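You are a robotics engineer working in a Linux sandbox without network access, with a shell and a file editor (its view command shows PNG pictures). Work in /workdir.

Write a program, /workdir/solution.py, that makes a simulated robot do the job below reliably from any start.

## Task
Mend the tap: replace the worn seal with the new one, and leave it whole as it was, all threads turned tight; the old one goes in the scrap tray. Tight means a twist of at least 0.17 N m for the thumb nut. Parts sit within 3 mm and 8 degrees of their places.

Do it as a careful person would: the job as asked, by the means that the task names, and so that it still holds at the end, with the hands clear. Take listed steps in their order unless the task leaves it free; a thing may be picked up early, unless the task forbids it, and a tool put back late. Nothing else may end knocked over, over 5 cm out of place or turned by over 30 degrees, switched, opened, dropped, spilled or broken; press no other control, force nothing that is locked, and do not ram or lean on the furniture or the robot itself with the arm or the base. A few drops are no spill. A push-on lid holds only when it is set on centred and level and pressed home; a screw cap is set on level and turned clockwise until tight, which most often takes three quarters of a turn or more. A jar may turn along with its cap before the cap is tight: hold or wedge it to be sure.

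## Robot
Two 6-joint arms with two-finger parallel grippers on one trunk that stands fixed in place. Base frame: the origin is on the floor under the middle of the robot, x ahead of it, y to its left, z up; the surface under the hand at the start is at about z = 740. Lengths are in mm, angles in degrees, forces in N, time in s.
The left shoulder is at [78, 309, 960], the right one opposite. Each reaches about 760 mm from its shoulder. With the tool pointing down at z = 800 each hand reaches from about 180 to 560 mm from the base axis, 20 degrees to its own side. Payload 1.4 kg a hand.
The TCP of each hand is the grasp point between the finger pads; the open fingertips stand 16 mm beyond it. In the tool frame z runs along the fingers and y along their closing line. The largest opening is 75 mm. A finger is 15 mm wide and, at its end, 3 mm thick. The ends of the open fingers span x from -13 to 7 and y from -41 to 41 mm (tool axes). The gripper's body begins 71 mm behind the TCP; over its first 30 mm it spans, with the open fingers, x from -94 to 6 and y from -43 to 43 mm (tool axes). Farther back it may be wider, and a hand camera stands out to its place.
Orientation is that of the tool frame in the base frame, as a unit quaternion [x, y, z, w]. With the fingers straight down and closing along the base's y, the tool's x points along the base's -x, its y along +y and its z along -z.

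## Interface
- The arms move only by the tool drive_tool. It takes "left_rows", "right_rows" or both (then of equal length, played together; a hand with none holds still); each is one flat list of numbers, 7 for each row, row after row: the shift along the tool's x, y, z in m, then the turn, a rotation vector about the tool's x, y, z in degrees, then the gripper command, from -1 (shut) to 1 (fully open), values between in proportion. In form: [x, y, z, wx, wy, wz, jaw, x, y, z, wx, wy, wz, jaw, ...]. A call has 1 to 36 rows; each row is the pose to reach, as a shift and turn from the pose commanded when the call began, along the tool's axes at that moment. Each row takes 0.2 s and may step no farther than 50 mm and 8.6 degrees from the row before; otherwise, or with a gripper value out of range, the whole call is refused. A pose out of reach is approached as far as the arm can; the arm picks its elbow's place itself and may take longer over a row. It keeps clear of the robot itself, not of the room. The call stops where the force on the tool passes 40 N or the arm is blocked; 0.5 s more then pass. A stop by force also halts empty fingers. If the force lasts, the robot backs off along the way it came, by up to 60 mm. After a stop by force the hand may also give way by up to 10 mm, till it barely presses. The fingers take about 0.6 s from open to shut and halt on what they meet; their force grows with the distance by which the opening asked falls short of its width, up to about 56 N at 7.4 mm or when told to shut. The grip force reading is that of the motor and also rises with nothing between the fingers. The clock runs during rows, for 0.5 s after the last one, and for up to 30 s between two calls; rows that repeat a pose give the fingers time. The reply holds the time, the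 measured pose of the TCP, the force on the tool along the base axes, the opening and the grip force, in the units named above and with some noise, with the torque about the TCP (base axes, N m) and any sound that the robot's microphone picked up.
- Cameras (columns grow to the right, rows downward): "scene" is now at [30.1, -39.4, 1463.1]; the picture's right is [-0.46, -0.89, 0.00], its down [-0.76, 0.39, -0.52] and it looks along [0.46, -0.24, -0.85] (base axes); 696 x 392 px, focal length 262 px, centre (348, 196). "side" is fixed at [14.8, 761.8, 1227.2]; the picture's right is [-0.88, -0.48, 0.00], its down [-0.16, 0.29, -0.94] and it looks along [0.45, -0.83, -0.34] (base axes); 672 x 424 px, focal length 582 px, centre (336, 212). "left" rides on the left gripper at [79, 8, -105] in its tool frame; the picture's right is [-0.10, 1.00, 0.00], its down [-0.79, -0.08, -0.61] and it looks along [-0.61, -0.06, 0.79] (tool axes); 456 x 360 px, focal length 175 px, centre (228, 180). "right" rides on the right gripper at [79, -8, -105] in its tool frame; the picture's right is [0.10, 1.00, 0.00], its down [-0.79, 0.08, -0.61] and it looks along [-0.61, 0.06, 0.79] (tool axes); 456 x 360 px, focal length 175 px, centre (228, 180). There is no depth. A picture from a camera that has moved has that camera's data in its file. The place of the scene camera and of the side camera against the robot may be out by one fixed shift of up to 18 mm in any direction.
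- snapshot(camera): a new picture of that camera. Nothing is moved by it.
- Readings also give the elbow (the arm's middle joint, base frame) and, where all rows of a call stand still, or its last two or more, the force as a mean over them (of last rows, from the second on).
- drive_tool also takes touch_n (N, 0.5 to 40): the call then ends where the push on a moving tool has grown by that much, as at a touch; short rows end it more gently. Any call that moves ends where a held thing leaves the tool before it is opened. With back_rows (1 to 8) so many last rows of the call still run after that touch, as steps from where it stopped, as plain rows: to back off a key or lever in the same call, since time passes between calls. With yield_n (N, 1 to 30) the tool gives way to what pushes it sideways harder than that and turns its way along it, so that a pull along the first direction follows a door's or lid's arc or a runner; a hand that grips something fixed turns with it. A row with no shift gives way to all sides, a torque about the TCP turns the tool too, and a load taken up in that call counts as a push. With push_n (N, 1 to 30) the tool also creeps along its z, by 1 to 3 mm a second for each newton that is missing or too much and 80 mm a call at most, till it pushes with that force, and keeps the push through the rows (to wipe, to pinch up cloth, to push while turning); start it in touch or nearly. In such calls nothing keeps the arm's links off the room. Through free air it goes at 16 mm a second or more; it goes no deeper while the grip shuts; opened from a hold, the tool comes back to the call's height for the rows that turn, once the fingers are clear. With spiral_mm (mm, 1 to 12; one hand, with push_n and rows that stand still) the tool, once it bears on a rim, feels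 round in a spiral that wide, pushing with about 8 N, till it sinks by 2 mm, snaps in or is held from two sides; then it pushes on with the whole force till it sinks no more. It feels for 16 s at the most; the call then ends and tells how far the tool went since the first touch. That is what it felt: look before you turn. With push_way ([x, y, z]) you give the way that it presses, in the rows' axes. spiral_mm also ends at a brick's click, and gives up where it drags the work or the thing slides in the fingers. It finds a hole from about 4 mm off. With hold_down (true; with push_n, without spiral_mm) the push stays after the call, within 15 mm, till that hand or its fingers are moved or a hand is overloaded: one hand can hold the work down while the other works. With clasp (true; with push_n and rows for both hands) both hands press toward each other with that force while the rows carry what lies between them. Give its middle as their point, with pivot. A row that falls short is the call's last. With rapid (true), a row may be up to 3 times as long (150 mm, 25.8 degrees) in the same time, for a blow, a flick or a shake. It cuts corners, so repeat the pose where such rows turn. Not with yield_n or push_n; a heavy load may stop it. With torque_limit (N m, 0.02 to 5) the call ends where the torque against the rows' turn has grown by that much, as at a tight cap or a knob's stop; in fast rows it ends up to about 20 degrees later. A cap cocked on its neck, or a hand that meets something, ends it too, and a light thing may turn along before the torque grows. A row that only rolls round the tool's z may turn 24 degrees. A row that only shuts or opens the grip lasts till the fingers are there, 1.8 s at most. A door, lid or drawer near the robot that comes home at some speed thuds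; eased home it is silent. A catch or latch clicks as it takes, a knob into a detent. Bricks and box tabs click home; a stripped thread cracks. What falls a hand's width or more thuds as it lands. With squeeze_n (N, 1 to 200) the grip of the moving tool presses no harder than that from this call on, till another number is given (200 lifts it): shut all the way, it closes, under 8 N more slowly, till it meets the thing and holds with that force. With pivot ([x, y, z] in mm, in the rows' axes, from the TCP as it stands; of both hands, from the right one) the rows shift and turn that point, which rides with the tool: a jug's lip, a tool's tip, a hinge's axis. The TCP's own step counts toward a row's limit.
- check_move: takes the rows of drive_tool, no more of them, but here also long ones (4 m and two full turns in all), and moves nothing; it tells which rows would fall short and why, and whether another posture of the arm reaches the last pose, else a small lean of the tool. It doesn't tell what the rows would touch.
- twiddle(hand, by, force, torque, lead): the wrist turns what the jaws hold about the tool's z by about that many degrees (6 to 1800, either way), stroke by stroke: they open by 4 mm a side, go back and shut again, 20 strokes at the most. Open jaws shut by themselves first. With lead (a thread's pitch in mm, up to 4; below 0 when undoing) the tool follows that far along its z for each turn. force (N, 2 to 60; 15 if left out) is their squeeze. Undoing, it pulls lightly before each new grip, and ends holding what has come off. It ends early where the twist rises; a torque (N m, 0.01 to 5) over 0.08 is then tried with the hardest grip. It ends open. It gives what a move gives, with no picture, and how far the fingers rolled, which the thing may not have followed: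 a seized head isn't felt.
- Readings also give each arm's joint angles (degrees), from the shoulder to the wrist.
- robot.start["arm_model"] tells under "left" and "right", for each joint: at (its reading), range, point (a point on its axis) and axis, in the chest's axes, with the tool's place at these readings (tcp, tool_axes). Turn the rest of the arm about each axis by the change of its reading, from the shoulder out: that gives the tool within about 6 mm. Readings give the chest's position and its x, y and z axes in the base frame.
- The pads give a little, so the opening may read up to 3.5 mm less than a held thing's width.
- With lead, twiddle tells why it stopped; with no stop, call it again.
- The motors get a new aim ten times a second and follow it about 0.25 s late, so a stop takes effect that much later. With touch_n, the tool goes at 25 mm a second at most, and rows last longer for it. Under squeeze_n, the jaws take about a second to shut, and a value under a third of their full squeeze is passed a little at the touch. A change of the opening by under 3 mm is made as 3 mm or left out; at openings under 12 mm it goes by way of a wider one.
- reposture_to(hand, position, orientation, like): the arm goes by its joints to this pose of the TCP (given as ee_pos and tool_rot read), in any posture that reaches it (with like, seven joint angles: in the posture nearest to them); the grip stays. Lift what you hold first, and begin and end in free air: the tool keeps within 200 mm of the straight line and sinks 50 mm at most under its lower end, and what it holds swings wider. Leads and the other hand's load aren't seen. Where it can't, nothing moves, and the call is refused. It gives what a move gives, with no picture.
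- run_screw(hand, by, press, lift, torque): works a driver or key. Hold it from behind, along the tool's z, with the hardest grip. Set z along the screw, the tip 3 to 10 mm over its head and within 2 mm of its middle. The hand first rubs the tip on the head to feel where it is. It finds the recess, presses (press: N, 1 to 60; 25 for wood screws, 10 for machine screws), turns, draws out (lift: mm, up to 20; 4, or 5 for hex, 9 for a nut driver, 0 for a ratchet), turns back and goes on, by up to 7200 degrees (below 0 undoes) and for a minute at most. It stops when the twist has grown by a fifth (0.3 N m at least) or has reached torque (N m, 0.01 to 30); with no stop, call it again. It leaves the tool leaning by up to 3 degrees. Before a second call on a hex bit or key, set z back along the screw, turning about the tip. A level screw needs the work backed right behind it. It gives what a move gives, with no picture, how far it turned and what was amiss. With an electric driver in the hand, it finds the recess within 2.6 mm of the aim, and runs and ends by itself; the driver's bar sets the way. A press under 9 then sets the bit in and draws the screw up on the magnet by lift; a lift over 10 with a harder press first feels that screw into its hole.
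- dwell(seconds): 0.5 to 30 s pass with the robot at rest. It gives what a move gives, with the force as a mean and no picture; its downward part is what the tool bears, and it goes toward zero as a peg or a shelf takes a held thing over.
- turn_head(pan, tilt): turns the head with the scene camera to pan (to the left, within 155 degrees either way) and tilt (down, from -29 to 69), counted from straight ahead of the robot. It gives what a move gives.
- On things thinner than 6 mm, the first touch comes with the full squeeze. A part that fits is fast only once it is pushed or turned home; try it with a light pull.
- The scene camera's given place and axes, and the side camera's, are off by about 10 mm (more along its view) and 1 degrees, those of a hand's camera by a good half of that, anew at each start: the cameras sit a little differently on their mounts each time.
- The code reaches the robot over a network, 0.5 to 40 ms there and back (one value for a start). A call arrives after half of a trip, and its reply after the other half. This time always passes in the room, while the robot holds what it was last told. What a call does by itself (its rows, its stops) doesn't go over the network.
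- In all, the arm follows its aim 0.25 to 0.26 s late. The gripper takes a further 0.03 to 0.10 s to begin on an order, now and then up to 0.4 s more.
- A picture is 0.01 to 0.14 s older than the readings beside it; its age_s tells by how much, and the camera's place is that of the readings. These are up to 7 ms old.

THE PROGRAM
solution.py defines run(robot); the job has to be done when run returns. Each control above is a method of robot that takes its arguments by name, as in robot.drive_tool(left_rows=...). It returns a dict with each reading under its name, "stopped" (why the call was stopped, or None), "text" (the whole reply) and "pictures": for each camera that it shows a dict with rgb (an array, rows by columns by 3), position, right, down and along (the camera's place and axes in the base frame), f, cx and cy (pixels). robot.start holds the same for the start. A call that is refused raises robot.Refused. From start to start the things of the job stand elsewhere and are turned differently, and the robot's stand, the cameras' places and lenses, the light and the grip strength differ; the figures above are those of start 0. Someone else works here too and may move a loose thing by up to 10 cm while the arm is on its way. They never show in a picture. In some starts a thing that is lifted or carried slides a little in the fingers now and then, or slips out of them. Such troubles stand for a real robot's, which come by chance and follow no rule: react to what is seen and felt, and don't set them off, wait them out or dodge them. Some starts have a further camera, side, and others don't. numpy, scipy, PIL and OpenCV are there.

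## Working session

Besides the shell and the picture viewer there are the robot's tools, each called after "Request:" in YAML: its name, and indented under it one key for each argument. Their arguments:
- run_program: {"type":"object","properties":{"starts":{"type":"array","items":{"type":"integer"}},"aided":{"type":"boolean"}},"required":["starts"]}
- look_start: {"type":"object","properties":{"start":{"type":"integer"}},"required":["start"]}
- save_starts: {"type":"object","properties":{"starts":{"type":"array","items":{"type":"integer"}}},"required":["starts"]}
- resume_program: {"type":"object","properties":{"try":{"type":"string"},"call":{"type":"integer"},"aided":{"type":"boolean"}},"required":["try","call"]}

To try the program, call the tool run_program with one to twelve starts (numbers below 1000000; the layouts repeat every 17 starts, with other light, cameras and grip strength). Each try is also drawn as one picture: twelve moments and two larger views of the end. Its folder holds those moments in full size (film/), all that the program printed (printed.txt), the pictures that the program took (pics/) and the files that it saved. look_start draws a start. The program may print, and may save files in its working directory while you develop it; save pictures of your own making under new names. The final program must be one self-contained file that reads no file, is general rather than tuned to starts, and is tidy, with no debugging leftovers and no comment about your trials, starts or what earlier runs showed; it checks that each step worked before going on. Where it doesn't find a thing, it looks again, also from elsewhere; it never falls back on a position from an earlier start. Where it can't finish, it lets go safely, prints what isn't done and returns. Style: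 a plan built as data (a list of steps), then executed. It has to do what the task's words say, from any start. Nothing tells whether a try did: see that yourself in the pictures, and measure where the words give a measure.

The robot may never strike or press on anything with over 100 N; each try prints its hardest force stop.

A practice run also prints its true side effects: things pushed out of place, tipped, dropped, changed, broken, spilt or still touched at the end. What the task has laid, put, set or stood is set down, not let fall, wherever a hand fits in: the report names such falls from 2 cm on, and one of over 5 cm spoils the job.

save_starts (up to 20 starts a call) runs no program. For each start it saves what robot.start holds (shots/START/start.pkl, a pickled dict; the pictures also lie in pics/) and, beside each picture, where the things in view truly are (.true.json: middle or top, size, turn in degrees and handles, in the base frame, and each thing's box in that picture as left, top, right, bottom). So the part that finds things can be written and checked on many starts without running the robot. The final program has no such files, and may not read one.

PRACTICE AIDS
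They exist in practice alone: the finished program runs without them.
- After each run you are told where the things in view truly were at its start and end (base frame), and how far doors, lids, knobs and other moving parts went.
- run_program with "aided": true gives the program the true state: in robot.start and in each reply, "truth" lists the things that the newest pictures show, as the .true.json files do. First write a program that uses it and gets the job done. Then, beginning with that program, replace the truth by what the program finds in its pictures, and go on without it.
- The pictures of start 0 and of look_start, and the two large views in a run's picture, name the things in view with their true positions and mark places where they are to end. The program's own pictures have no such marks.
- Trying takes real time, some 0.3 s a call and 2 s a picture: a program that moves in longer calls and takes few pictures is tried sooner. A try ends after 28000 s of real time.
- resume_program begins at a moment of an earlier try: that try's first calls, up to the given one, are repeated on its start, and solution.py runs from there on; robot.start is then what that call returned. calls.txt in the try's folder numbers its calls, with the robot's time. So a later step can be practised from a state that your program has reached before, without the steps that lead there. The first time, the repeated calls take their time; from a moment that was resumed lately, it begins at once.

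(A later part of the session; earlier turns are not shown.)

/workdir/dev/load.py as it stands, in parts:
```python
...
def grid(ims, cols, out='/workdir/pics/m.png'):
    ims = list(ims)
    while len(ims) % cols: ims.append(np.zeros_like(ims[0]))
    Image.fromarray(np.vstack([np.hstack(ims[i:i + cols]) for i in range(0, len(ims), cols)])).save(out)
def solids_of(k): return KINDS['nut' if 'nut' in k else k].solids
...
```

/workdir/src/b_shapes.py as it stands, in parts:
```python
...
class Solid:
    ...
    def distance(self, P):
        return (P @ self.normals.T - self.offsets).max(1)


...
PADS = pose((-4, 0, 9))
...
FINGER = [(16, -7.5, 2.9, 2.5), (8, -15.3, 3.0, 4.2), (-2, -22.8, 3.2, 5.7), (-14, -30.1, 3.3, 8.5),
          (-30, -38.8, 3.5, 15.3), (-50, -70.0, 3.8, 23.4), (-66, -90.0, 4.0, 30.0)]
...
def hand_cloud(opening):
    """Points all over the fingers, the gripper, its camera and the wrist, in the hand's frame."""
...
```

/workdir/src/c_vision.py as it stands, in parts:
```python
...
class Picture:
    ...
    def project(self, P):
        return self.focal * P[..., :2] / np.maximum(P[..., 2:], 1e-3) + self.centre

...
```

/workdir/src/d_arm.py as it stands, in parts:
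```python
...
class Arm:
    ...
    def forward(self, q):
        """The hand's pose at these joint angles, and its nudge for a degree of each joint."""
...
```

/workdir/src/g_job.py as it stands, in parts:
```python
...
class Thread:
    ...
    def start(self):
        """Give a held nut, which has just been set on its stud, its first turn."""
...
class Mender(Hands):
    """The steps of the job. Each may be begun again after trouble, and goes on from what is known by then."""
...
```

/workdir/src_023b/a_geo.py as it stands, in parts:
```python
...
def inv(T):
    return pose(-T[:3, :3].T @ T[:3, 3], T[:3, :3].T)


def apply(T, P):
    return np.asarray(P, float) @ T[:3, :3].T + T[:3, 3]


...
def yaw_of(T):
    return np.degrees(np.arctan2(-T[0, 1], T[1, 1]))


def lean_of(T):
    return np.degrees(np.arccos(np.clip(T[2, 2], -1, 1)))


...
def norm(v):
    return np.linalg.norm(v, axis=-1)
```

View /workdir/pics/m.png

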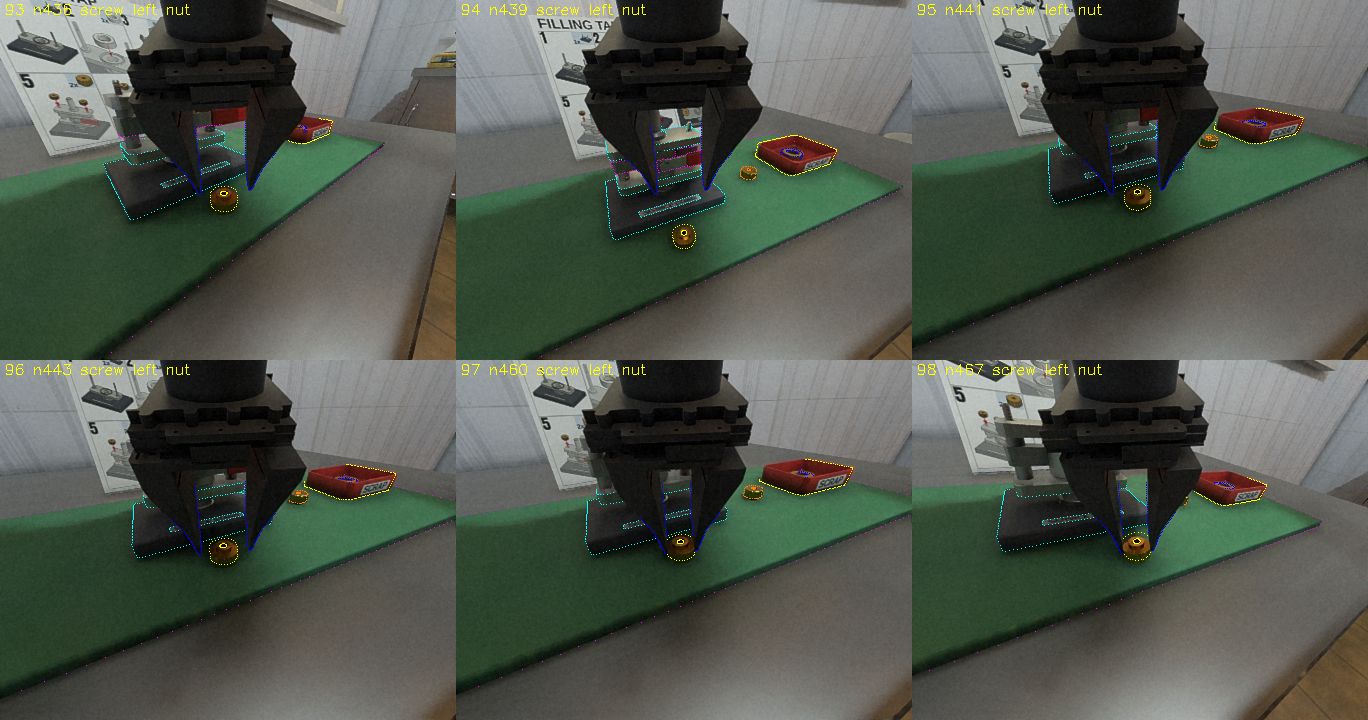

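```bash
cd /workdir/dev; python3 - <<'EOF'
from load import *
R=pickle.load(open('/workdir/runs/024_start75/raw.pkl','rb'))
for r in R:
    if 400<r['n']<428 or 436<r['n']<463: print(r['n'], r['side'][0], 'cmd-q', r['cmds'][-1]-r['q'], 'way', r['way'].astype(int), 'sag', r['trail'][:,0], 'F', r['force'], 'T', r['torque'], r['pose'][:3,3].round(1))
EOF
```

```text
401 l cmd-q [ 0.53  1.42 -1.26 -0.72 -0.95 -0.74] way [ 1  1 -1 -1 -1 -1] sag [-0.19  0.13 -0.04 -0.12 -0.18  0.09] F [-7.9  4.6 -0.2] T [0.12 0.1  0.08] [24.6 99.9 82. ]
403 l cmd-q [ 0.42  1.16  0.71 -0.52 -0.84 -0.59] way [ 1  1  1 -1 -1 -1] sag [-0.03  0.07 -0.26 -0.13 -0.27 -0.11] F [0.5 0.1 2.8] T [0.09 0.06 0.04] [28.3 96.1 28.9]
405 l cmd-q [ 0.54  1.71  1.05 -1.2   0.69  0.6 ] way [ 1  1  1 -1  1  1] sag [-0.07 -0.05 -0.21 -0.05 -0.27 -0.11] F [3.4 0.9 5.8] T [-0.43  0.19 -0.12] [29.2 95.6 21.8]
407 l cmd-q [-0.07  1.97 -0.5  -0.81  0.53 -0.81] way [ 0  1  0 -1  1 -1] sag [-0.07 -0.05 -0.21 -0.05 -0.27 -0.11] F [-3.6  2.1  4.2] T [-0.1   0.12  0.  ] [28.6 95.9 20.7]
408 l cmd-q [-0.07  2.59 -0.21 -1.08  0.71 -0.11] way [ 0  1  0 -1  1  0] sag [-0.07  0.5  -0.21 -0.05 -0.27 -0.11] F [-5.2  1.7  6.7] T [-0.27  0.17 -0.04] [28.8 95.3 20.9]
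409 l cmd-q [-0.07  3.16 -0.21 -1.25  1.74 -0.1 ] way [ 0  1  0 -1  1  0] sag [-0.07  1.13 -0.21 -0.34 -0.04 -0.11] F [-7.6  4.1  7.8] T [-0.42  0.15 -0.13] [27.8 93.8 19.5]
410 l cmd-q [ 0.01  3.07 -0.17 -0.54  2.64 -0.87] way [ 0  1  0  0  1 -1] sag [-0.07  1.7  -0.21 -0.54  0.91 -0.11] F [-6.5  2.8  7.1] T [-0.47  0.29  0.01] [28.5 94.9 18.2]
411 l cmd-q [-0.04  3.58 -0.2  -0.54  2.99 -0.2 ] way [0 1 0 0 1 0] sag [-0.07  1.7  -0.21 -0.54  1.87 -0.2 ] F [-8.   5.2  8.8] T [-0.62  0.11 -0.16] [28.4 95.4 17.4]
412 l cmd-q [-0.    3.8  -0.07 -0.69  3.37 -0.19] way [0 1 0 0 1 0] sag [-0.07  2.11 -0.21 -0.54  2.24 -0.2 ] F [-8.4  5.   9.8] T [-0.72  0.1  -0.15] [28.4 96.4 16.3]
413 l cmd-q [ 0.17  3.84 -0.15 -0.52  3.1  -0.68] way [ 0  1  0  0  0 -1] sag [-0.07  2.33 -0.21 -0.54  2.62 -0.2 ] F [-7.9  3.6 10.1] T [-0.66  0.24 -0.06] [28.4 96.9 14.9]
414 l cmd-q [ 1.16  2.38 -0.12 -0.7   4.97  1.18] way [1 0 0 0 1 1] sag [-0.07  2.38 -0.21 -0.54  2.62 -0.17] F [-0.9  5.6  8.9] T [-1.07  0.1  -0.3 ] [28.2 97.1 15.1]
415 l cmd-q [ 1.89  2.52 -0.   -1.14  4.66  0.86] way [1 0 0 0 1 1] sag [ 0.57  2.38 -0.21 -0.54  3.57  0.05] F [-3.   8.5  9.6] T [-1.33  0.26 -0.35] [ 28.6 100.7  15.7]
416 l cmd-q [ 1.31  4.22 -0.19 -1.72  1.95  0.08] way [ 0  1  0 -1 -1  0] sag [ 1.31  2.38 -0.21 -0.54  3.77  0.08] F [-7.2  8.8 11.5] T [-1.14  0.21 -0.3 ] [ 28.6 100.5  15.8]
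417 l cmd-q [ 1.31  4.47 -0.09 -2.29  2.1   0.24] way [ 0  1  0 -1 -1  0] sag [ 1.31  2.74 -0.21 -1.    2.83  0.08] F [-7.2 10.  13.9] T [-1.34  0.27 -0.28] [27.1 96.9 14.8]
418 l cmd-q [ 1.31  2.9  -0.14 -1.65  2.81  0.08] way [0 0 0 0 0 0] sag [ 1.31  2.9  -0.21 -1.58  2.81  0.08] F [-4.1  8.   9.2] T [-1.24  0.14 -0.31] [27.2 96.8 15. ]
419 l cmd-q [ 1.31  2.9  -0.18 -2.74  2.81  0.59] way [0 0 0 0 0 0] sag [ 1.31  2.9  -0.21 -1.58  2.81  0.08] F [-4.   8.4 10.5] T [-1.16 -0.1  -0.32] [23.1 98.7 14.7]
421 l cmd-q [ 0.85 -0.52 -0.71 -0.28  0.32  0.18] way [ 0 -1 -1  1  0  0] sag [ 1.31  2.9  -0.21 -1.58  2.81  0.08] F [-3.8  3.3 -1.8] T [-0.19 -0.07 -0.05] [ 25.3 101.4  21.4]
422 l cmd-q [ 0.32 -1.4   0.64 -0.61 -0.88  0.18] way [-1 -1  1  1 -1  0] sag [ 1.31  2.9  -0.21 -1.58  2.81  0.08] F [ 4.6 -0.8 -2.5] T [ 0.13 -0.08 -0.02] [ 25.5 101.3  21.9]
423 l cmd-q [ 0.01 -1.47  0.39 -0.47 -0.95  0.19] way [-1 -1  1  1 -1  0] sag [ 1.31  2.9  -0.21 -1.58  2.81  0.08] F [ 7.4 -1.6 -1.7] T [ 0.12  0.   -0.06] [28.6 95.9 28.9]
424 l cmd-q [-0.02 -0.    0.68  0.22  0.08  0.18] way [-1 -1  1  1 -1  0] sag [ 1.31  2.9  -0.21 -1.58  2.81  0.08] F [ 3.2 -0.8 -0.7] T [-0.07 -0.05  0.  ] [25.7 96.9 28.6]
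426 l cmd-q [-0.05 -1.48 -1.02  0.36  0.61  0.09] way [-1 -1 -1  1 -1  0] sag [ 0.5   1.99 -0.21 -1.12  1.85  0.08] F [-2.7  0.8 -4.3] T [-0.09 -0.02 -0.03] [ 28.1  98.8 123.7]
427 l cmd-q [ 0.27  0.87  0.25 -0.71  0.49  0.23] way [ 1  1  1 -1  1  1] sag [ 0.5   1.43 -0.18 -0.76  1.3   0.08] F [0.3 0.8 2.5] T [ 0.01  0.13 -0.07] [-93.6   1.9  77. ]
437 l cmd-q [-0.06 -1.31 -0.93  0.4   0.32 -0.12] way [ 0 -1 -1  1  0  0] sag [-0.06  0.3  -0.44 -0.1   0.33 -0.11] F [-1.6  1.7 -4.3] T [-0.09 -0.02 -0.08] [-87.7  -1.3  87.9]
438 l cmd-q [ 0.59  1.14  0.69 -0.81  0.69  0.38] way [ 1  1  1 -1  1  1] sag [-0.06  0.21 -0.35 -0.14  0.33 -0.11] F [1.8 1.1 2.5] T [ 0.04  0.07 -0.07] [-86.8   1.5  82.6]
440 l cmd-q [ 0.51  1.23  0.48 -0.56 -0.46 -0.4 ] way [ 1  1  1 -1 -1 -1] sag [ 0.02  0.06 -0.27 -0.17  0.16 -0.17] F [ 0.7 -0.5  2.1] T [0.08 0.02 0.06] [-88.8   0.2  28.9]
442 l cmd-q [ 0.39  1.46  1.04 -1.02 -0.84  0.47] way [ 1  1  1 -1 -1  1] sag [ 0.02  0.02 -0.28 -0.1   0.16 -0.03] F [-0.1 -0.1  7. ] T [ 0.12 -0.37  0.  ] [-87.2  -2.1  19.5]
444 l cmd-q [ 0.02  1.69 -0.22 -0.24 -0.03  0.92] way [0 1 0 0 0 1] sag [ 0.02  0.02 -0.28 -0.1   0.16 -0.03] F [-2.7  3.4  4.1] T [ 0.14 -0.21 -0.04] [-86.8  -1.5  19.4]
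445 l cmd-q [ 0.02  2.11 -0.28  0.03 -0.7   0.52] way [ 0  1  0  0 -1  1] sag [ 0.02  0.25 -0.28 -0.1   0.16  0.2 ] F [-2.8  3.3  4.3] T [ 0.19 -0.11 -0.08] [-86.6  -2.3  19.4]
446 l cmd-q [ 0.02  2.72 -0.28 -0.13 -0.97 -1.01] way [ 0  1  0  0 -1 -1] sag [ 0.02  0.68 -0.28 -0.1   0.16  0.08] F [-5.   4.8  6.1] T [-0.12 -0.55  0.16] [-86.9  -1.9  18.8]
447 l cmd-q [ 0.02  2.9  -0.28 -0.1  -1.53 -1.22] way [ 0  1  0  0 -1 -1] sag [ 0.02  1.31 -0.28 -0.1  -0.22 -0.3 ] F [-5.7  6.4  8. ] T [-0.06 -0.68  0.23] [-86.9  -1.8  18.6]
448 l cmd-q [ 0.02  3.58 -0.28 -0.1  -1.83 -1.33] way [ 0  1  0  0 -1 -1] sag [ 0.02  1.48 -0.28 -0.1  -0.79 -0.5 ] F [-6.   5.1  9.4] T [ 0.01 -0.78  0.24] [-86.9  -1.3  18.1]
449 l cmd-q [ 0.02  4.2  -0.28 -0.07 -2.59 -1.34] way [ 0  1  0  0 -1 -1] sag [ 0.02  2.17 -0.28 -0.1  -1.07 -0.62] F [-8.   7.5 12.6] T [-0.03 -1.05  0.33] [-86.3  -0.6  17.6]
450 l cmd-q [-0.04  4.7   0.17 -0.76 -3.87 -0.62] way [ 0  1  0  0 -1  0] sag [ 0.02  2.79 -0.28 -0.1  -1.86 -0.62] F [-8.9  7.5 14.5] T [-0.01 -1.31  0.33] [-86.4   0.3  17. ]
451 l cmd-q [ 0.02  4.71  0.31 -0.91 -4.87  0.04] way [ 0  1  0  0 -1  1] sag [ 0.02  3.07 -0.28 -0.1  -2.82 -0.62] F [-7.9  8.  15.2] T [ 0.1  -1.35  0.25] [-86.5   0.4  17.1]
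452 l cmd-q [ 0.02  4.97  0.07 -0.64 -5.97  0.16] way [ 0  1  0  0 -1  1] sag [ 0.02  3.17 -0.28 -0.1  -3.77 -0.62] F [-8.5  7.3 14.7] T [ 0.16 -1.39  0.28] [-86.8   0.5  17.3]
453 l cmd-q [ 0.01  5.34  0.07 -1.53 -7.15 -1.54] way [ 0  1  0 -1 -1 -1] sag [ 0.02  3.53 -0.28 -0.1  -4.73 -0.62] F [-9.2  8.8 16.9] T [ 0.05 -1.67  0.52] [-87.    0.4  17.1]
454 l cmd-q [-0.01  5.7   0.12 -2.58 -8.27 -1.87] way [ 0  1  0 -1 -1 -1] sag [ 0.02  3.91 -0.28 -0.77 -5.69 -0.82] F [-10.6   9.2  19.3] T [ 0.06 -1.94  0.65] [-87.4   0.6  17.1]
455 l cmd-q [-0.01  5.99  0.27 -3.73 -9.07 -1.36] way [ 0  1  0 -1 -1  0] sag [ 0.02  4.28 -0.28 -1.66 -6.64 -1.16] F [-11.9   9.8  19.6] T [ 0.14 -2.08  0.62] [-87.9  -0.6  17.1]
456 l cmd-q [ 0.01  4.45  1.92 -5.8  -8.15 -2.3 ] way [ 0  0  1 -1 -1 -1] sag [ 0.02  4.45 -0.28 -2.55 -7.13 -1.16] F [-4.5  2.6 19.1] T [ 0.16 -1.78  0.71] [-87.8  -0.8  17.2]
457 l cmd-q [ 0.02  4.79  1.9  -5.43 -8.6  -2.56] way [ 0  0  1 -1 -1 -1] sag [ 0.02  4.45  0.49 -3.45 -7.39 -1.59] F [-6.8  4.9 19.6] T [ 0.11 -1.83  0.72] [-87.4  -0.9  16.1]
458 l cmd-q [ 0.02  4.48  0.74 -3.92 -7.85 -1.75] way [0 0 0 0 0 0] sag [ 0.02  4.45  0.74 -3.92 -7.85 -1.75] F [-8.3  7.9 16.8] T [ 0.02 -1.88  0.65] [-87.3  -1.   16.3]
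459 l cmd-q [ 0.02  4.37  0.74 -3.7  -6.86 -1.45] way [0 0 0 0 0 0] sag [ 0.02  4.45  0.74 -3.92 -7.85 -1.75] F [-6.9  6.1 15. ] T [-0.11 -1.6   0.54] [-89.1  -3.3  15.7]
461 l cmd-q [ 0.02  0.71 -0.65 -0.95 -2.58 -0.95] way [ 0 -1 -1  1  0  0] sag [ 0.02  4.45  0.74 -3.92 -7.85 -1.75] F [-3.   4.4  2.8] T [-0.05 -0.42  0.25] [-101.1  -13.1   19.5]
462 l cmd-q [ 0.04  0.03 -0.84 -1.28 -0.83 -0.23] way [ 0 -1 -1  1  1  1] sag [ 0.02  4.45  0.74 -3.92 -7.85 -1.75] F [-4.8  5.4 -0.5] T [-0.07 -0.38  0.1 ] [-102.6  -15.6   20.2]
```

```bash
cd /workdir/dev; cat > t34.py <<'EOF'
from t15 import *
ims=[]
for k in (0,1,3,7):
    S=pickle.load(open(f'/workdir/shots/{k}/start.pkl','rb'))
    if 'side' not in S['pictures']: continue
    m=Mender(R(S)); pic=Picture(S['pictures']['side'])
    for a in m.arms[:1]:
        T=inv(pic.read)@a.forward(a.q)[0]
        uv=pic.project(apply(T,hand_cloud(75))); c=pic.project(apply(T,(-40,0,-50))).astype(int)
        print(k,a.side,c,norm(T[:3,3]), (T[:3,:3]).round(2))
        pad=cv2.copyMakeBorder(pic.rgb,150,150,150,150,cv2.BORDER_CONSTANT)
        im=cv2.resize(np.clip(pad[c[1]+30:c[1]+270,c[0]+30:c[0]+270]*1.8,0,255).astype(np.uint8),None,fx=3,fy=3,interpolation=cv2.INTER_CUBIC)
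        im2=im.copy()
        for u in (uv-c+120+.5)*3: cv2.circle(im2,tuple(map(int,u)),1,(255,0,255),-1)
        ims+=[im,im2]
grid(ims[:4],2)
EOF
python3 t34.py
```

```text
0 left [198 253] 490.19863595273796 [[ 0.88 -0.48  0.02]
 [ 0.14  0.29  0.94]
 [-0.45 -0.83  0.33]]
1 left [339 122] 612.866360693754 [[ 0.74 -0.67 -0.01]
 [ 0.27  0.28  0.92]
 [-0.62 -0.68  0.39]]
3 left [194  99] 821.0902688144255 [[-0.83 -0.56  0.01]
 [ 0.15 -0.21  0.97]
 [-0.54  0.8   0.26]]
7 left [262 113] 559.5996200258487 [[ 0.85 -0.53  0.01]
 [ 0.16  0.27  0.95]
 [-0.5  -0.8   0.32]]
```

View /workdir/pics/m.png

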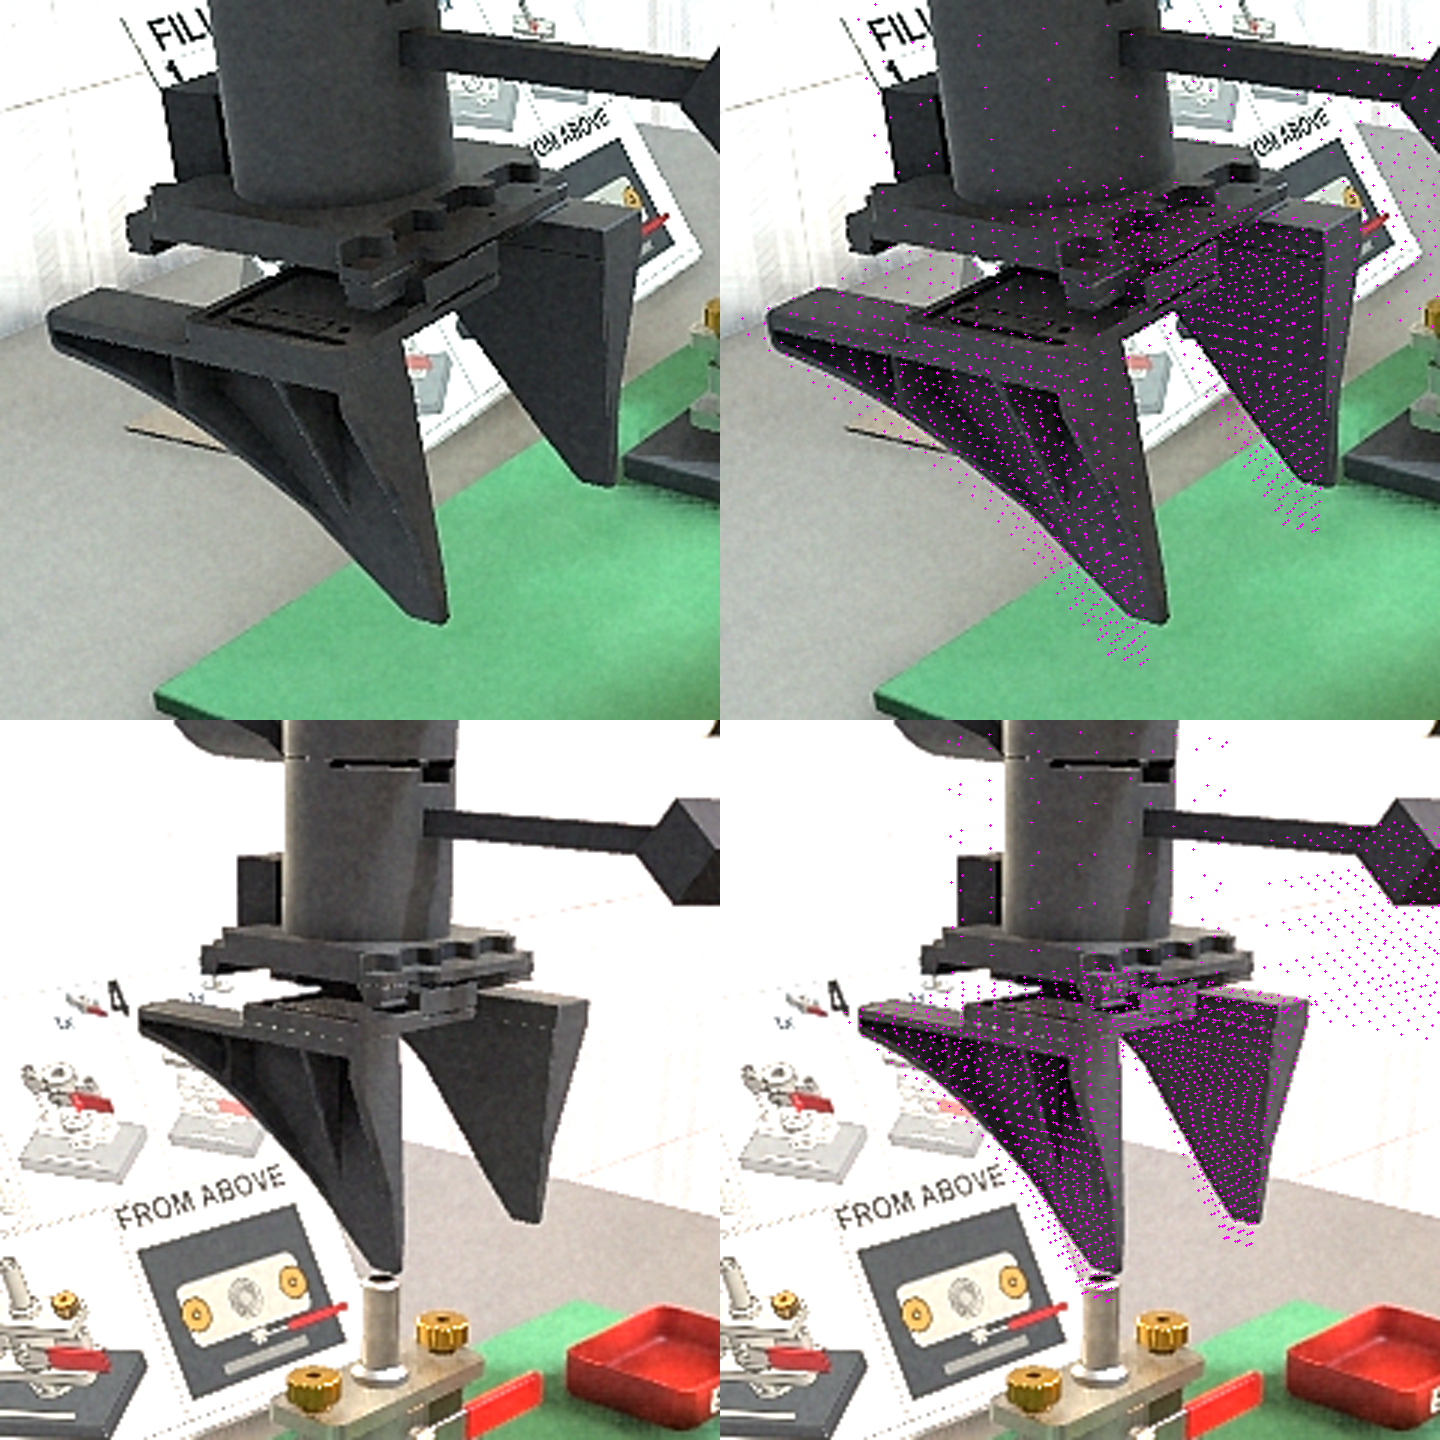

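```bash
cd /workdir/dev; cat > t35.py <<'EOF'
from load import *
def hull(opening):
    S=np.array(FINGER[::-1]); P=[]
    for z in np.linspace(-60,10,15):
        back=-9-(17.5-z)*85/77.5; t=np.interp(z,S[:,0],S[:,3])
        P+=[(back,s*(opening/2+y),z) for y in (0,t/4,t/2,t*.75,t) for s in (1,-1)]
    return np.array(P)
rows=[]
for d in sorted(glob.glob('/workdir/runs/02[2-4]_start*')):
    for i,e in enumerate(pickle.load(open(d+'/log.pkl','rb'))):
        if e['side']=='scene' or e['tag']=='cal': continue
        T,o=e['hands'][e['side']]
        if T[2,3]>140: continue
        H=hull(o); P=apply(T@inv(PADS),H); best=(99,)
        for k,Tp in list(e['parts'].items()):
            L=apply(inv(Tp),P)
            for j,s in enumerate(solids_of(k)):
                if s.hollow: continue
                D=s.distance(L)
                if D.min()<best[0]: best=(D.min(),k,j,H[D.argmin()].round())
        if best[0]<3: rows.append((round(best[0],1),d[14:],i,e['n'],e['tag'],*best[1:],round(180-lean_of(T)),round(yaw_of(T))))
rows.sort(key=lambda r:r[0])
import collections
c=collections.Counter()
for r in rows:
    key=(r[4],r[5],r[6]); c[key]+=1
    if c[key]<4: print(*r)
print(c)
EOF
python3 t35.py
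```

```text
-1.7 022_start45 43 235 scrap worn seal stand 5 [-45.  33. -15.] 20 44
-0.9 022_start36 68 375 mount new seal stand 5 [-50.  28. -20.] 17 47
-0.6 022_start45 56 277 mount new seal stand 6 [-50. -28. -20.] 18 -51
-0.6 024_start76 90 431 mount new seal stand 6 [-50. -23. -20.] 16 -58
-0.6 024_start79 64 309 mount new seal stand 6 [-50. -28. -20.] 19 -51
-0.4 023_start55 17 102 unscrew left nut left nut 1 [-17. -13.  10.] 26 -4
0.2 022_start36 90 473 mount new seal stand 5 [-50.  28. -20.] 17 46
0.2 024_start75 96 443 screw left nut flange 0 [-78.  42. -45.] 19 -18
0.3 024_start84 50 274 scrap worn seal stand 5 [-50.  28. -20.] 20 49
0.3 024_start85 15 98 unscrew left nut left nut 1 [-17. -12.  10.] 27 8
0.4 022_start34 43 236 scrap worn seal stand 5 [-45.  31. -15.] 20 46
0.5 024_start75 88 406 screw left nut flange 0 [-67. -38. -35.] 25 -88
0.5 024_start75 127 584 screw left nut left nut 1 [-23.  12.   5.] 11 9
0.8 022_start44 42 240 scrap worn seal stand 6 [-39. -33. -10.] 21 -44
0.9 022_start34 67 338 mount new seal stand 5 [-50.  28. -20.] 19 47
0.9 024_start75 129 593 screw left nut left nut 1 [-17.  12.  10.] 12 9
1.0 024_start75 89 420 screw left nut flange 0 [-72. -31. -40.] 25 -89
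1.0 024_start75 114 520 screw left nut left nut 1 [-17. -12.  10.] 16 7
1.3 022_start43 47 317 scrap worn seal stand 6 [-50. -28. -20.] 21 -55
1.7 022_start44 43 250 scrap worn seal stand 6 [-50. -28. -20.] 21 -44
1.8 022_start34 37 217 take_off body body 0 [-17.  29.  10.] 29 -89
1.8 022_start34 38 220 take_off body body 0 [-17.  29.  10.] 30 -89
1.8 022_start34 39 222 take_off body body 0 [-17.  29.  10.] 29 0
1.8 024_start79 108 496 screw right nut body 5 [-61.  37. -30.] 30 109
2.0 023_start66 21 115 unscrew right nut right nut 1 [-17. -17.  10.] 26 -8
2.0 024_start69 11 27 unscrew left nut left nut 1 [-17. -17.  10.] 25 -82
2.3 024_start76 107 502 mount body body 0 [-17.  29.  10.] 30 -91
2.4 023_start52 13 29 unscrew left nut left nut 2 [-17. -17.  10.] 26 -82
2.4 023_start54 21 110 unscrew right nut right nut 1 [-17. -17.  10.] 26 -8
2.4 024_start76 98 460 mount body body 0 [-17.  29.  10.] 30 -91
2.4 024_start76 99 467 mount body body 0 [-17.  29.  10.] 30 -91
2.5 024_start68 53 234 unscrew right nut right nut 1 [-17. -17.  10.] 26 -8
2.5 024_start72 11 27 unscrew left nut left nut 2 [-17. -17.  10.] 25 -82
2.6 022_start41 51 253 mount new seal body 0 [-28. -31.   0.] 20 -43
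2.6 023_start58 25 174 unscrew right nut right nut 2 [-17.  12.  10.] 25 82
2.6 024_start79 109 507 screw right nut right nut 1 [-17. -12.  10.] 29 108
2.9 024_start79 120 547 screw right nut right nut 1 [-17.  12.  10.] 18 87
3.0 022_start46 11 26 unscrew left nut left nut 2 [-17. -18.  10.] 20 -75
3.0 024_start69 21 123 unscrew right nut right nut 2 [-17. -17.  10.] 36 -8
3.0 024_start79 112 515 screw right nut right nut 1 [-17. -12.  10.] 24 40
Counter({('mount body', 'body', 0): 103, ('mount new seal', 'stand', 6): 56, ('take_off body', 'body', 0): 54, ('scrap worn seal', 'stand', 5): 20, ('unscrew left nut', 'left nut', 1): 12, ('unscrew right nut', 'right nut', 1): 10, ('mount new seal', 'stand', 5): 9, ('screw left nut', 'left nut', 1): 8, ('scrap worn seal', 'stand', 6): 7, ('screw left nut', 'flange', 0): 6, ('unscrew left nut', 'left nut', 2): 3, ('screw right nut', 'right nut', 1): 3, ('unscrew right nut', 'right nut', 2): 2, ('screw right nut', 'body', 5): 1, ('mount new seal', 'body', 0): 1})
```

```bash
cd /workdir; grep -n -E "FOUND|RIGHTING|FORCED|=====|SEARCH (find|sites)|RECOV|^[a-z]|TEXT|PLAN" runs/024_start78/printed.txt | cut -c1-170 | sed -n 4,90p
```

```text
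5:[4 4s] SEARCH find new seal (array([-76.9, 223.2,   0. ]), 'lean', 0, 'to', 0) 0.76 true-est [ 3.9 -0.2  0. ] yaw 66 tilt 0
20:[18 26s] ===== 1 unscrew left nut real 36
108:   FORCED DROP at row 16
109:   TEXT 101 heard: thud
110:unscrew the left nut: the left hand was stopped: forced drop
118:[106 238s] SEARCH find left nut (array([-93.7, 151.8,   0. ]), 'lean', 0, 'to', 0) 0.97 true-est [ 0.7 -0.8  0. ] yaw 65 tilt 0
170:[112 253s] FOUND left nut [-93.75 151.53   0.  ] lean 0 None true-est [ 0.7 -0.5  0. ] yaw 65 tilt 0
171:[112 253s] RECOVERED the left hand was stopped: forced drop
172:[112 253s] ===== 2 unscrew right nut real 590
260:   FORCED DROP at row 16
261:   TEXT 200 heard: thud
262:unscrew the right nut: the right hand was stopped: forced drop
269:[205 483s] SEARCH find right nut (array([ -70.6, -141.7,   12.2]), 'lean', 90, 'to', 168) 0.79 true-est [-0.5  2.1  0.8] yaw -10 tilt 90
307:[212 499s] FOUND right nut [ -70.83 -140.95   12.18] lean 90 None true-est [-0.3  1.6  0.8] yaw -10 tilt 90
308:[212 499s] RECOVERED the right hand was stopped: forced drop
309:[212 499s] RIGHTING right nut 90 ('left', 'tilts', 38, 38, 'goal', array([-14.94, 257.02,   1.59]), 'lean', 14)
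336:   TEXT 232 heard: thud
337:unscrew the right nut: the left hand was stopped: stopped in row 28 (left hand): the held thing left the tool; the commanded pose is now the measured one
345:[235 570s] SEARCH find right nut (array([ 14.9, 246.4,  16. ]), 'lean', 180, 'to', 0) 0.79 true-est [-0.9 -1.4  0. ] yaw 110 tilt 180
397:[241 585s] FOUND right nut [ 14.53 245.58   0.  ] lean 0 None true-est [-0.5 -0.6  0. ] yaw 110 tilt 180
398:[241 585s] RECOVERED the left hand was stopped: stopped in row 28 (left hand): the held thing left the tool; the commanded pose is now the measured one
399:[241 585s] ===== 3 take_off flange real 1398
400:[241 585s] PLAN flange ('left', 'yaw', -29, 'tilt', 20, 'goal', array([ 75., 165.,   0.]), 0, 'hand yaw', -30)
432:[267 634s] ===== 4 take_off body real 1476
433:[267 634s] PLAN body ('left', 'yaw', -90, 'tilt', 30, 'goal', array([ -45., -120.,    0.]), 90, 'hand yaw', 0)
456:   TEXT 287 heard: thud
457:take off the body: the left hand was stopped: stopped in row 28 (left hand): the held thing left the tool; the commanded pose is now the measured one
465:[292 681s] SEARCH find body (array([ -66.6, -112.4,    0. ]), 'lean', 0, 'to', 0) 0.91 true-est [0.3 1.  0. ] yaw 65 tilt 0
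485:[299 696s] FOUND body [ -67.05 -112.12    0.  ] lean 0 None true-est [0.8 0.8 0. ] yaw 65 tilt 0
486:[299 696s] RECOVERED the left hand was stopped: stopped in row 28 (left hand): the held thing left the tool; the commanded pose is now the measured one
487:[299 696s] ===== 5 scrap worn seal real 1570
488:[299 696s] PLAN worn seal ('right', 'yaw', 68, 'tilt', 30, 'goal', array([  -1.41, -266.27,    4.  ]), -57, 'hand yaw', 11)
528:[329 744s] ===== 6 mount new seal real 1648
529:[329 744s] PLAN new seal ('left', 'yaw', -4, 'tilt', 20, 'goal', array([-1.13,  0.94, 46.  ]), -55, 'hand yaw', -59)
575:mount the new seal: the new seal jams
595:[381 822s] RECOVERED the new seal jams
596:[381 822s] PLAN new seal ('left', 'yaw', -15, 'tilt', 20, 'goal', array([-1.33, -0.48, 46.  ]), -55, 'hand yaw', -59)
646:[425 874s] ===== 7 mount body real 1914
647:[425 874s] PLAN body None
648:[425 874s] PLAN body ('left', 'yaw', 0, 'tilt', 35, 'goal', array([-1.44, -0.77, 50.  ]), 0, 'hand yaw', -90)
649:[425 874s] PLAN body ('left', 'yaw', -90, 'tilt', 30, 'goal', array([-1.44, -0.77, 50.  ]), 0, 'hand yaw', -90)
650:[425 874s] PLAN body ('left', 'yaw', -90, 'tilt', 30, 'goal', array([-1.44, -0.77, 50.  ]), 0, 'hand yaw', -90)
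651:[425 874s] PLAN body ('left', 'yaw', 0, 'tilt', 40, 'goal', array([-1.44, -0.77, 50.  ]), 0, 'hand yaw', -90)
652:[425 874s] PLAN body ('right', 'yaw', 0, 'tilt', 40, 'goal', array([-1.44, -0.77, 50.  ]), 0, 'hand yaw', 90)
653:[425 874s] PLAN body None
654:mount the body: the body is out of reach
662:[429 892s] SEARCH find body (array([ -67.4, -113.9,    0. ]), 'lean', 0, 'to', 0) 0.88 true-est [1.1 2.5 0. ] yaw 65 tilt 0
682:[436 908s] FOUND body [ -67.23 -113.67    0.  ] lean 0 None true-est [1.  2.3 0. ] yaw 65 tilt 0
683:[436 908s] RECOVERED the body is out of reach
684:[436 908s] PLAN body ('left', 'yaw', -25, 'tilt', 25, 'goal', array([-1.25, -0.66, 50.  ]), 0, 'hand yaw', -90)
730:[485 987s] ===== 8 mount flange real 2105
731:[485 987s] PLAN flange ('left', 'yaw', -9, 'tilt', 20, 'goal', array([-1.55, -0.28, 84.  ]), 0, 'hand yaw', -9)
771:[530 1043s] ===== 9 screw left nut real 2216
772:[530 1043s] PLAN left nut ('left', 'yaw', -15, 'tilt', 18, 'goal', array([-1.17, 45.86, 93.  ]), 24, 'hand yaw', 8)
869:[619 1239s] ===== 10 screw right nut real 2775
870:[619 1239s] PLAN right nut None
871:[619 1239s] PLAN right nut ('right', 'yaw', 32, 'tilt', 36, 'goal', array([ -0.01, -46.86,  93.  ]), 50, 'hand yaw', 83)
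872:[619 1239s] PLAN right nut ('right', 'yaw', 30, 'tilt', 36, 'goal', array([ -0.01, -46.86,  93.  ]), 53, 'hand yaw', 83)
873:[619 1239s] PLAN right nut ('right', 'yaw', 28, 'tilt', 36, 'goal', array([ -0.01, -46.86,  93.  ]), 55, 'hand yaw', 83)
874:[619 1239s] PLAN right nut ('right', 'yaw', 26, 'tilt', 36, 'goal', array([ -0.01, -46.86,  93.  ]), 56, 'hand yaw', 83)
875:[619 1239s] PLAN right nut ('right', 'yaw', 39, 'tilt', 36, 'goal', array([ -0.01, -46.86,  93.  ]), 44, 'hand yaw', 83)
876:[619 1239s] PLAN right nut ('left', 'yaw', 0, 'tilt', 20, 'goal', array([ -90., -120.,    0.]), -45, 'hand yaw', -46)
887:screw the right nut: the right nut is not where it was
894:[629 1260s] SEARCH find right nut (array([ 14.4, 245.4,   0. ]), 'lean', 0, 'to', 0) 0.82 true-est [-0.4 -0.4  0. ] yaw 110 tilt 180
950:[636 1276s] FOUND right nut [ 14.6  244.98  -0.  ] lean 0 None true-est [-0.6  0.   0. ] yaw 110 tilt 180
951:[636 1276s] RECOVERED the right nut is not where it was
952:[636 1276s] PLAN right nut None
953:[636 1276s] PLAN right nut ('right', 'yaw', 32, 'tilt', 36, 'goal', array([  0.01, -46.58,  93.  ]), 50, 'hand yaw', 82)
954:[636 1276s] PLAN right nut ('right', 'yaw', 30, 'tilt', 36, 'goal', array([  0.01, -46.58,  93.  ]), 53, 'hand yaw', 82)
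955:[636 1276s] PLAN right nut ('right', 'yaw', 28, 'tilt', 36, 'goal', array([  0.01, -46.58,  93.  ]), 54, 'hand yaw', 82)
956:[636 1276s] PLAN right nut ('right', 'yaw', 26, 'tilt', 36, 'goal', array([  0.01, -46.58,  93.  ]), 56, 'hand yaw', 82)
957:[636 1276s] PLAN right nut ('right', 'yaw', 36, 'tilt', 36, 'goal', array([  0.01, -46.58,  93.  ]), 47, 'hand yaw', 82)
958:[636 1276s] PLAN right nut ('left', 'yaw', 0, 'tilt', 20, 'goal', array([ -90., -120.,    0.]), -45, 'hand yaw', -46)
965:screw the right nut: the right nut is not where it was
972:[643 1305s] SEARCH find right nut (array([ 14.2, 245.6,   0. ]), 'lean', 0, 'to', 0) 0.85 true-est [-0.2 -0.6  0. ] yaw 110 tilt 180
1025:[650 1320s] FOUND right nut [ 14.47 245.07   0.  ] lean 0 None true-est [-0.5 -0.1  0. ] yaw 110 tilt 180
1026:[650 1320s] RECOVERED the right nut is not where it was
1027:[650 1320s] PLAN right nut None
1028:[650 1320s] PLAN right nut ('right', 'yaw', 32, 'tilt', 36, 'goal', array([ -0.07, -46.83,  93.  ]), 50, 'hand yaw', 82)
1029:[650 1320s] PLAN right nut ('right', 'yaw', 30, 'tilt', 36, 'goal', array([ -0.07, -46.83,  93.  ]), 53, 'hand yaw', 82)
1030:[650 1320s] PLAN right nut ('right', 'yaw', 28, 'tilt', 36, 'goal', array([ -0.07, -46.83,  93.  ]), 54, 'hand yaw', 82)
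1031:[650 1320s] PLAN right nut ('right', 'yaw', 26, 'tilt', 36, 'goal', array([ -0.07, -46.83,  93.  ]), 56, 'hand yaw', 82)
1032:[650 1320s] PLAN right nut ('right', 'yaw', 36, 'tilt', 36, 'goal', array([ -0.07, -46.83,  93.  ]), 47, 'hand yaw', 82)
1033:[650 1320s] PLAN right nut ('left', 'yaw', 0, 'tilt', 20, 'goal', array([ -90., -120.,    0.]), -45, 'hand yaw', -46)
1073:[675 1374s] PLAN right nut ('right', 'yaw', 33, 'tilt', 36, 'goal', array([ -0.01, -46.93,  93.  ]), 5, 'hand yaw', 82)
1082:screw the right nut: the right nut is not where it was
1089:[684 1404s] SEARCH find right nut (array([ -87.6, -119.1,   16. ]), 'lean', 180, 'to', 0) 0.77 true-est [0.6 3.1 0. ] yaw 65 tilt 180
```

```bash
cd /workdir/dev; python3 - <<'EOF'
from load import *
A=[];names=[]
for d in sorted(glob.glob('/workdir/runs/02[34]_*/raw.pkl')):
    R=pickle.load(open(d,'rb')); T=np.array([r['trail'] for r in R]); A.append(T)
    m=np.abs(T[:,:,0]).max(0)
    print(d[14:26], m, 'at', [R[i]['n'] for i in np.abs(T[:,:,0]).argmax(0)])
A=np.concatenate(A)
for j in range(3): print(np.percentile(A[:,:,j],[0.1,1,50,99,99.9],axis=0))
EOF
```

```text
023_start51/ [0.17 0.7  1.04 0.64 0.27 0.28] at [8, 394, 52, 52, 8, 392]
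023_start52/ [0.56 1.   2.37 1.33 0.47 0.41] at [648, 557, 624, 592, 640, 603]
023_start53/ [0.42 0.72 1.24 0.69 0.81 0.38] at [19, 370, 569, 569, 129, 176]
023_start54/ [0.35 0.74 1.03 0.52 0.42 0.36] at [246, 251, 208, 228, 111, 376]
023_start55/ [0.95 0.86 1.37 0.87 0.94 0.37] at [243, 186, 163, 127, 243, 135]
023_start58/ [0.25 0.61 0.83 0.6  0.52 0.4 ] at [229, 198, 37, 246, 113, 140]
023_start59/ [0.36 1.08 0.81 0.57 0.55 0.35] at [537, 504, 222, 504, 35, 190]
023_start60/ [0.4  1.06 1.24 0.8  0.53 0.37] at [104, 190, 190, 190, 125, 44]
023_start61/ [0.29 1.13 1.13 0.88 0.27 0.34] at [155, 227, 232, 233, 178, 16]
023_start62/ [0.24 0.52 0.69 0.44 0.31 0.33] at [432, 437, 344, 413, 246, 66]
023_start66/ [0.21 0.65 0.77 0.69 0.37 0.3 ] at [250, 204, 329, 273, 121, 53]
023_start67/ [0.4  0.58 0.88 0.52 0.39 0.41] at [182, 134, 436, 206, 253, 192]
024_start68/ [11.26 23.51 17.33 22.76  2.21 16.23] at [347, 347, 347, 347, 337, 347]
024_start69/ [0.25 0.56 0.79 0.64 0.39 0.28] at [382, 630, 578, 588, 23, 598]
024_start71/ [0.29 0.57 1.34 0.83 0.38 0.32] at [536, 136, 683, 679, 45, 520]
024_start72/ [0.54 1.29 1.25 0.78 0.39 0.38] at [682, 665, 665, 626, 549, 654]
024_start75/ [1.31 4.45 1.18 4.17 7.85 1.75] at [416, 456, 651, 676, 458, 458]
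024_start76/ [0.43 1.   0.98 0.84 0.71 0.37] at [212, 532, 709, 173, 482, 162]
024_start77/ [0.39 0.85 1.47 0.76 0.45 0.34] at [130, 174, 732, 732, 672, 189]
024_start78/ [1.11 2.39 1.69 0.87 0.75 0.82] at [437, 693, 437, 460, 122, 702]
024_start79/ [0.34 0.62 0.75 0.45 0.42 0.4 ] at [505, 182, 596, 528, 901, 464]
024_start84/ [0.25 0.54 0.94 0.86 0.33 0.46] at [26, 578, 133, 170, 465, 514]
024_start85/ [0.37 0.59 1.09 0.71 0.25 0.27] at [253, 138, 65, 65, 8, 47]
024_start94/ [0.23 0.58 1.2  1.05 0.7  0.34] at [113, 56, 136, 145, 113, 52]
[[ -0.83  -2.    -2.   -12.68  -6.45  -0.82]
 [ -0.24  -0.98  -1.09  -0.63  -0.47  -0.48]
 [ -0.01  -0.14  -0.23   0.    -0.01  -0.02]
 [  0.5    2.59   1.08   0.97   0.33   0.35]
 [  2.11  13.06   8.63   3.2    2.81   8.35]]
[[0.37 1.12 0.59 0.39 0.45 0.41]
 [0.37 1.15 0.62 0.43 0.48 0.45]
 [0.51 1.43 0.8  0.64 0.67 0.6 ]
 [0.62 1.65 1.   0.8  0.83 0.73]
 [0.65 1.73 1.05 0.84 0.85 0.75]]
[[1.   0.48 0.72 0.5  0.68 0.97]
 [1.   0.58 0.77 0.54 0.69 0.97]
 [1.   1.   1.   1.   1.   1.  ]
 [1.   1.07 1.47 1.22 1.17 1.01]
 [1.   1.15 1.54 1.32 1.24 1.01]]
```

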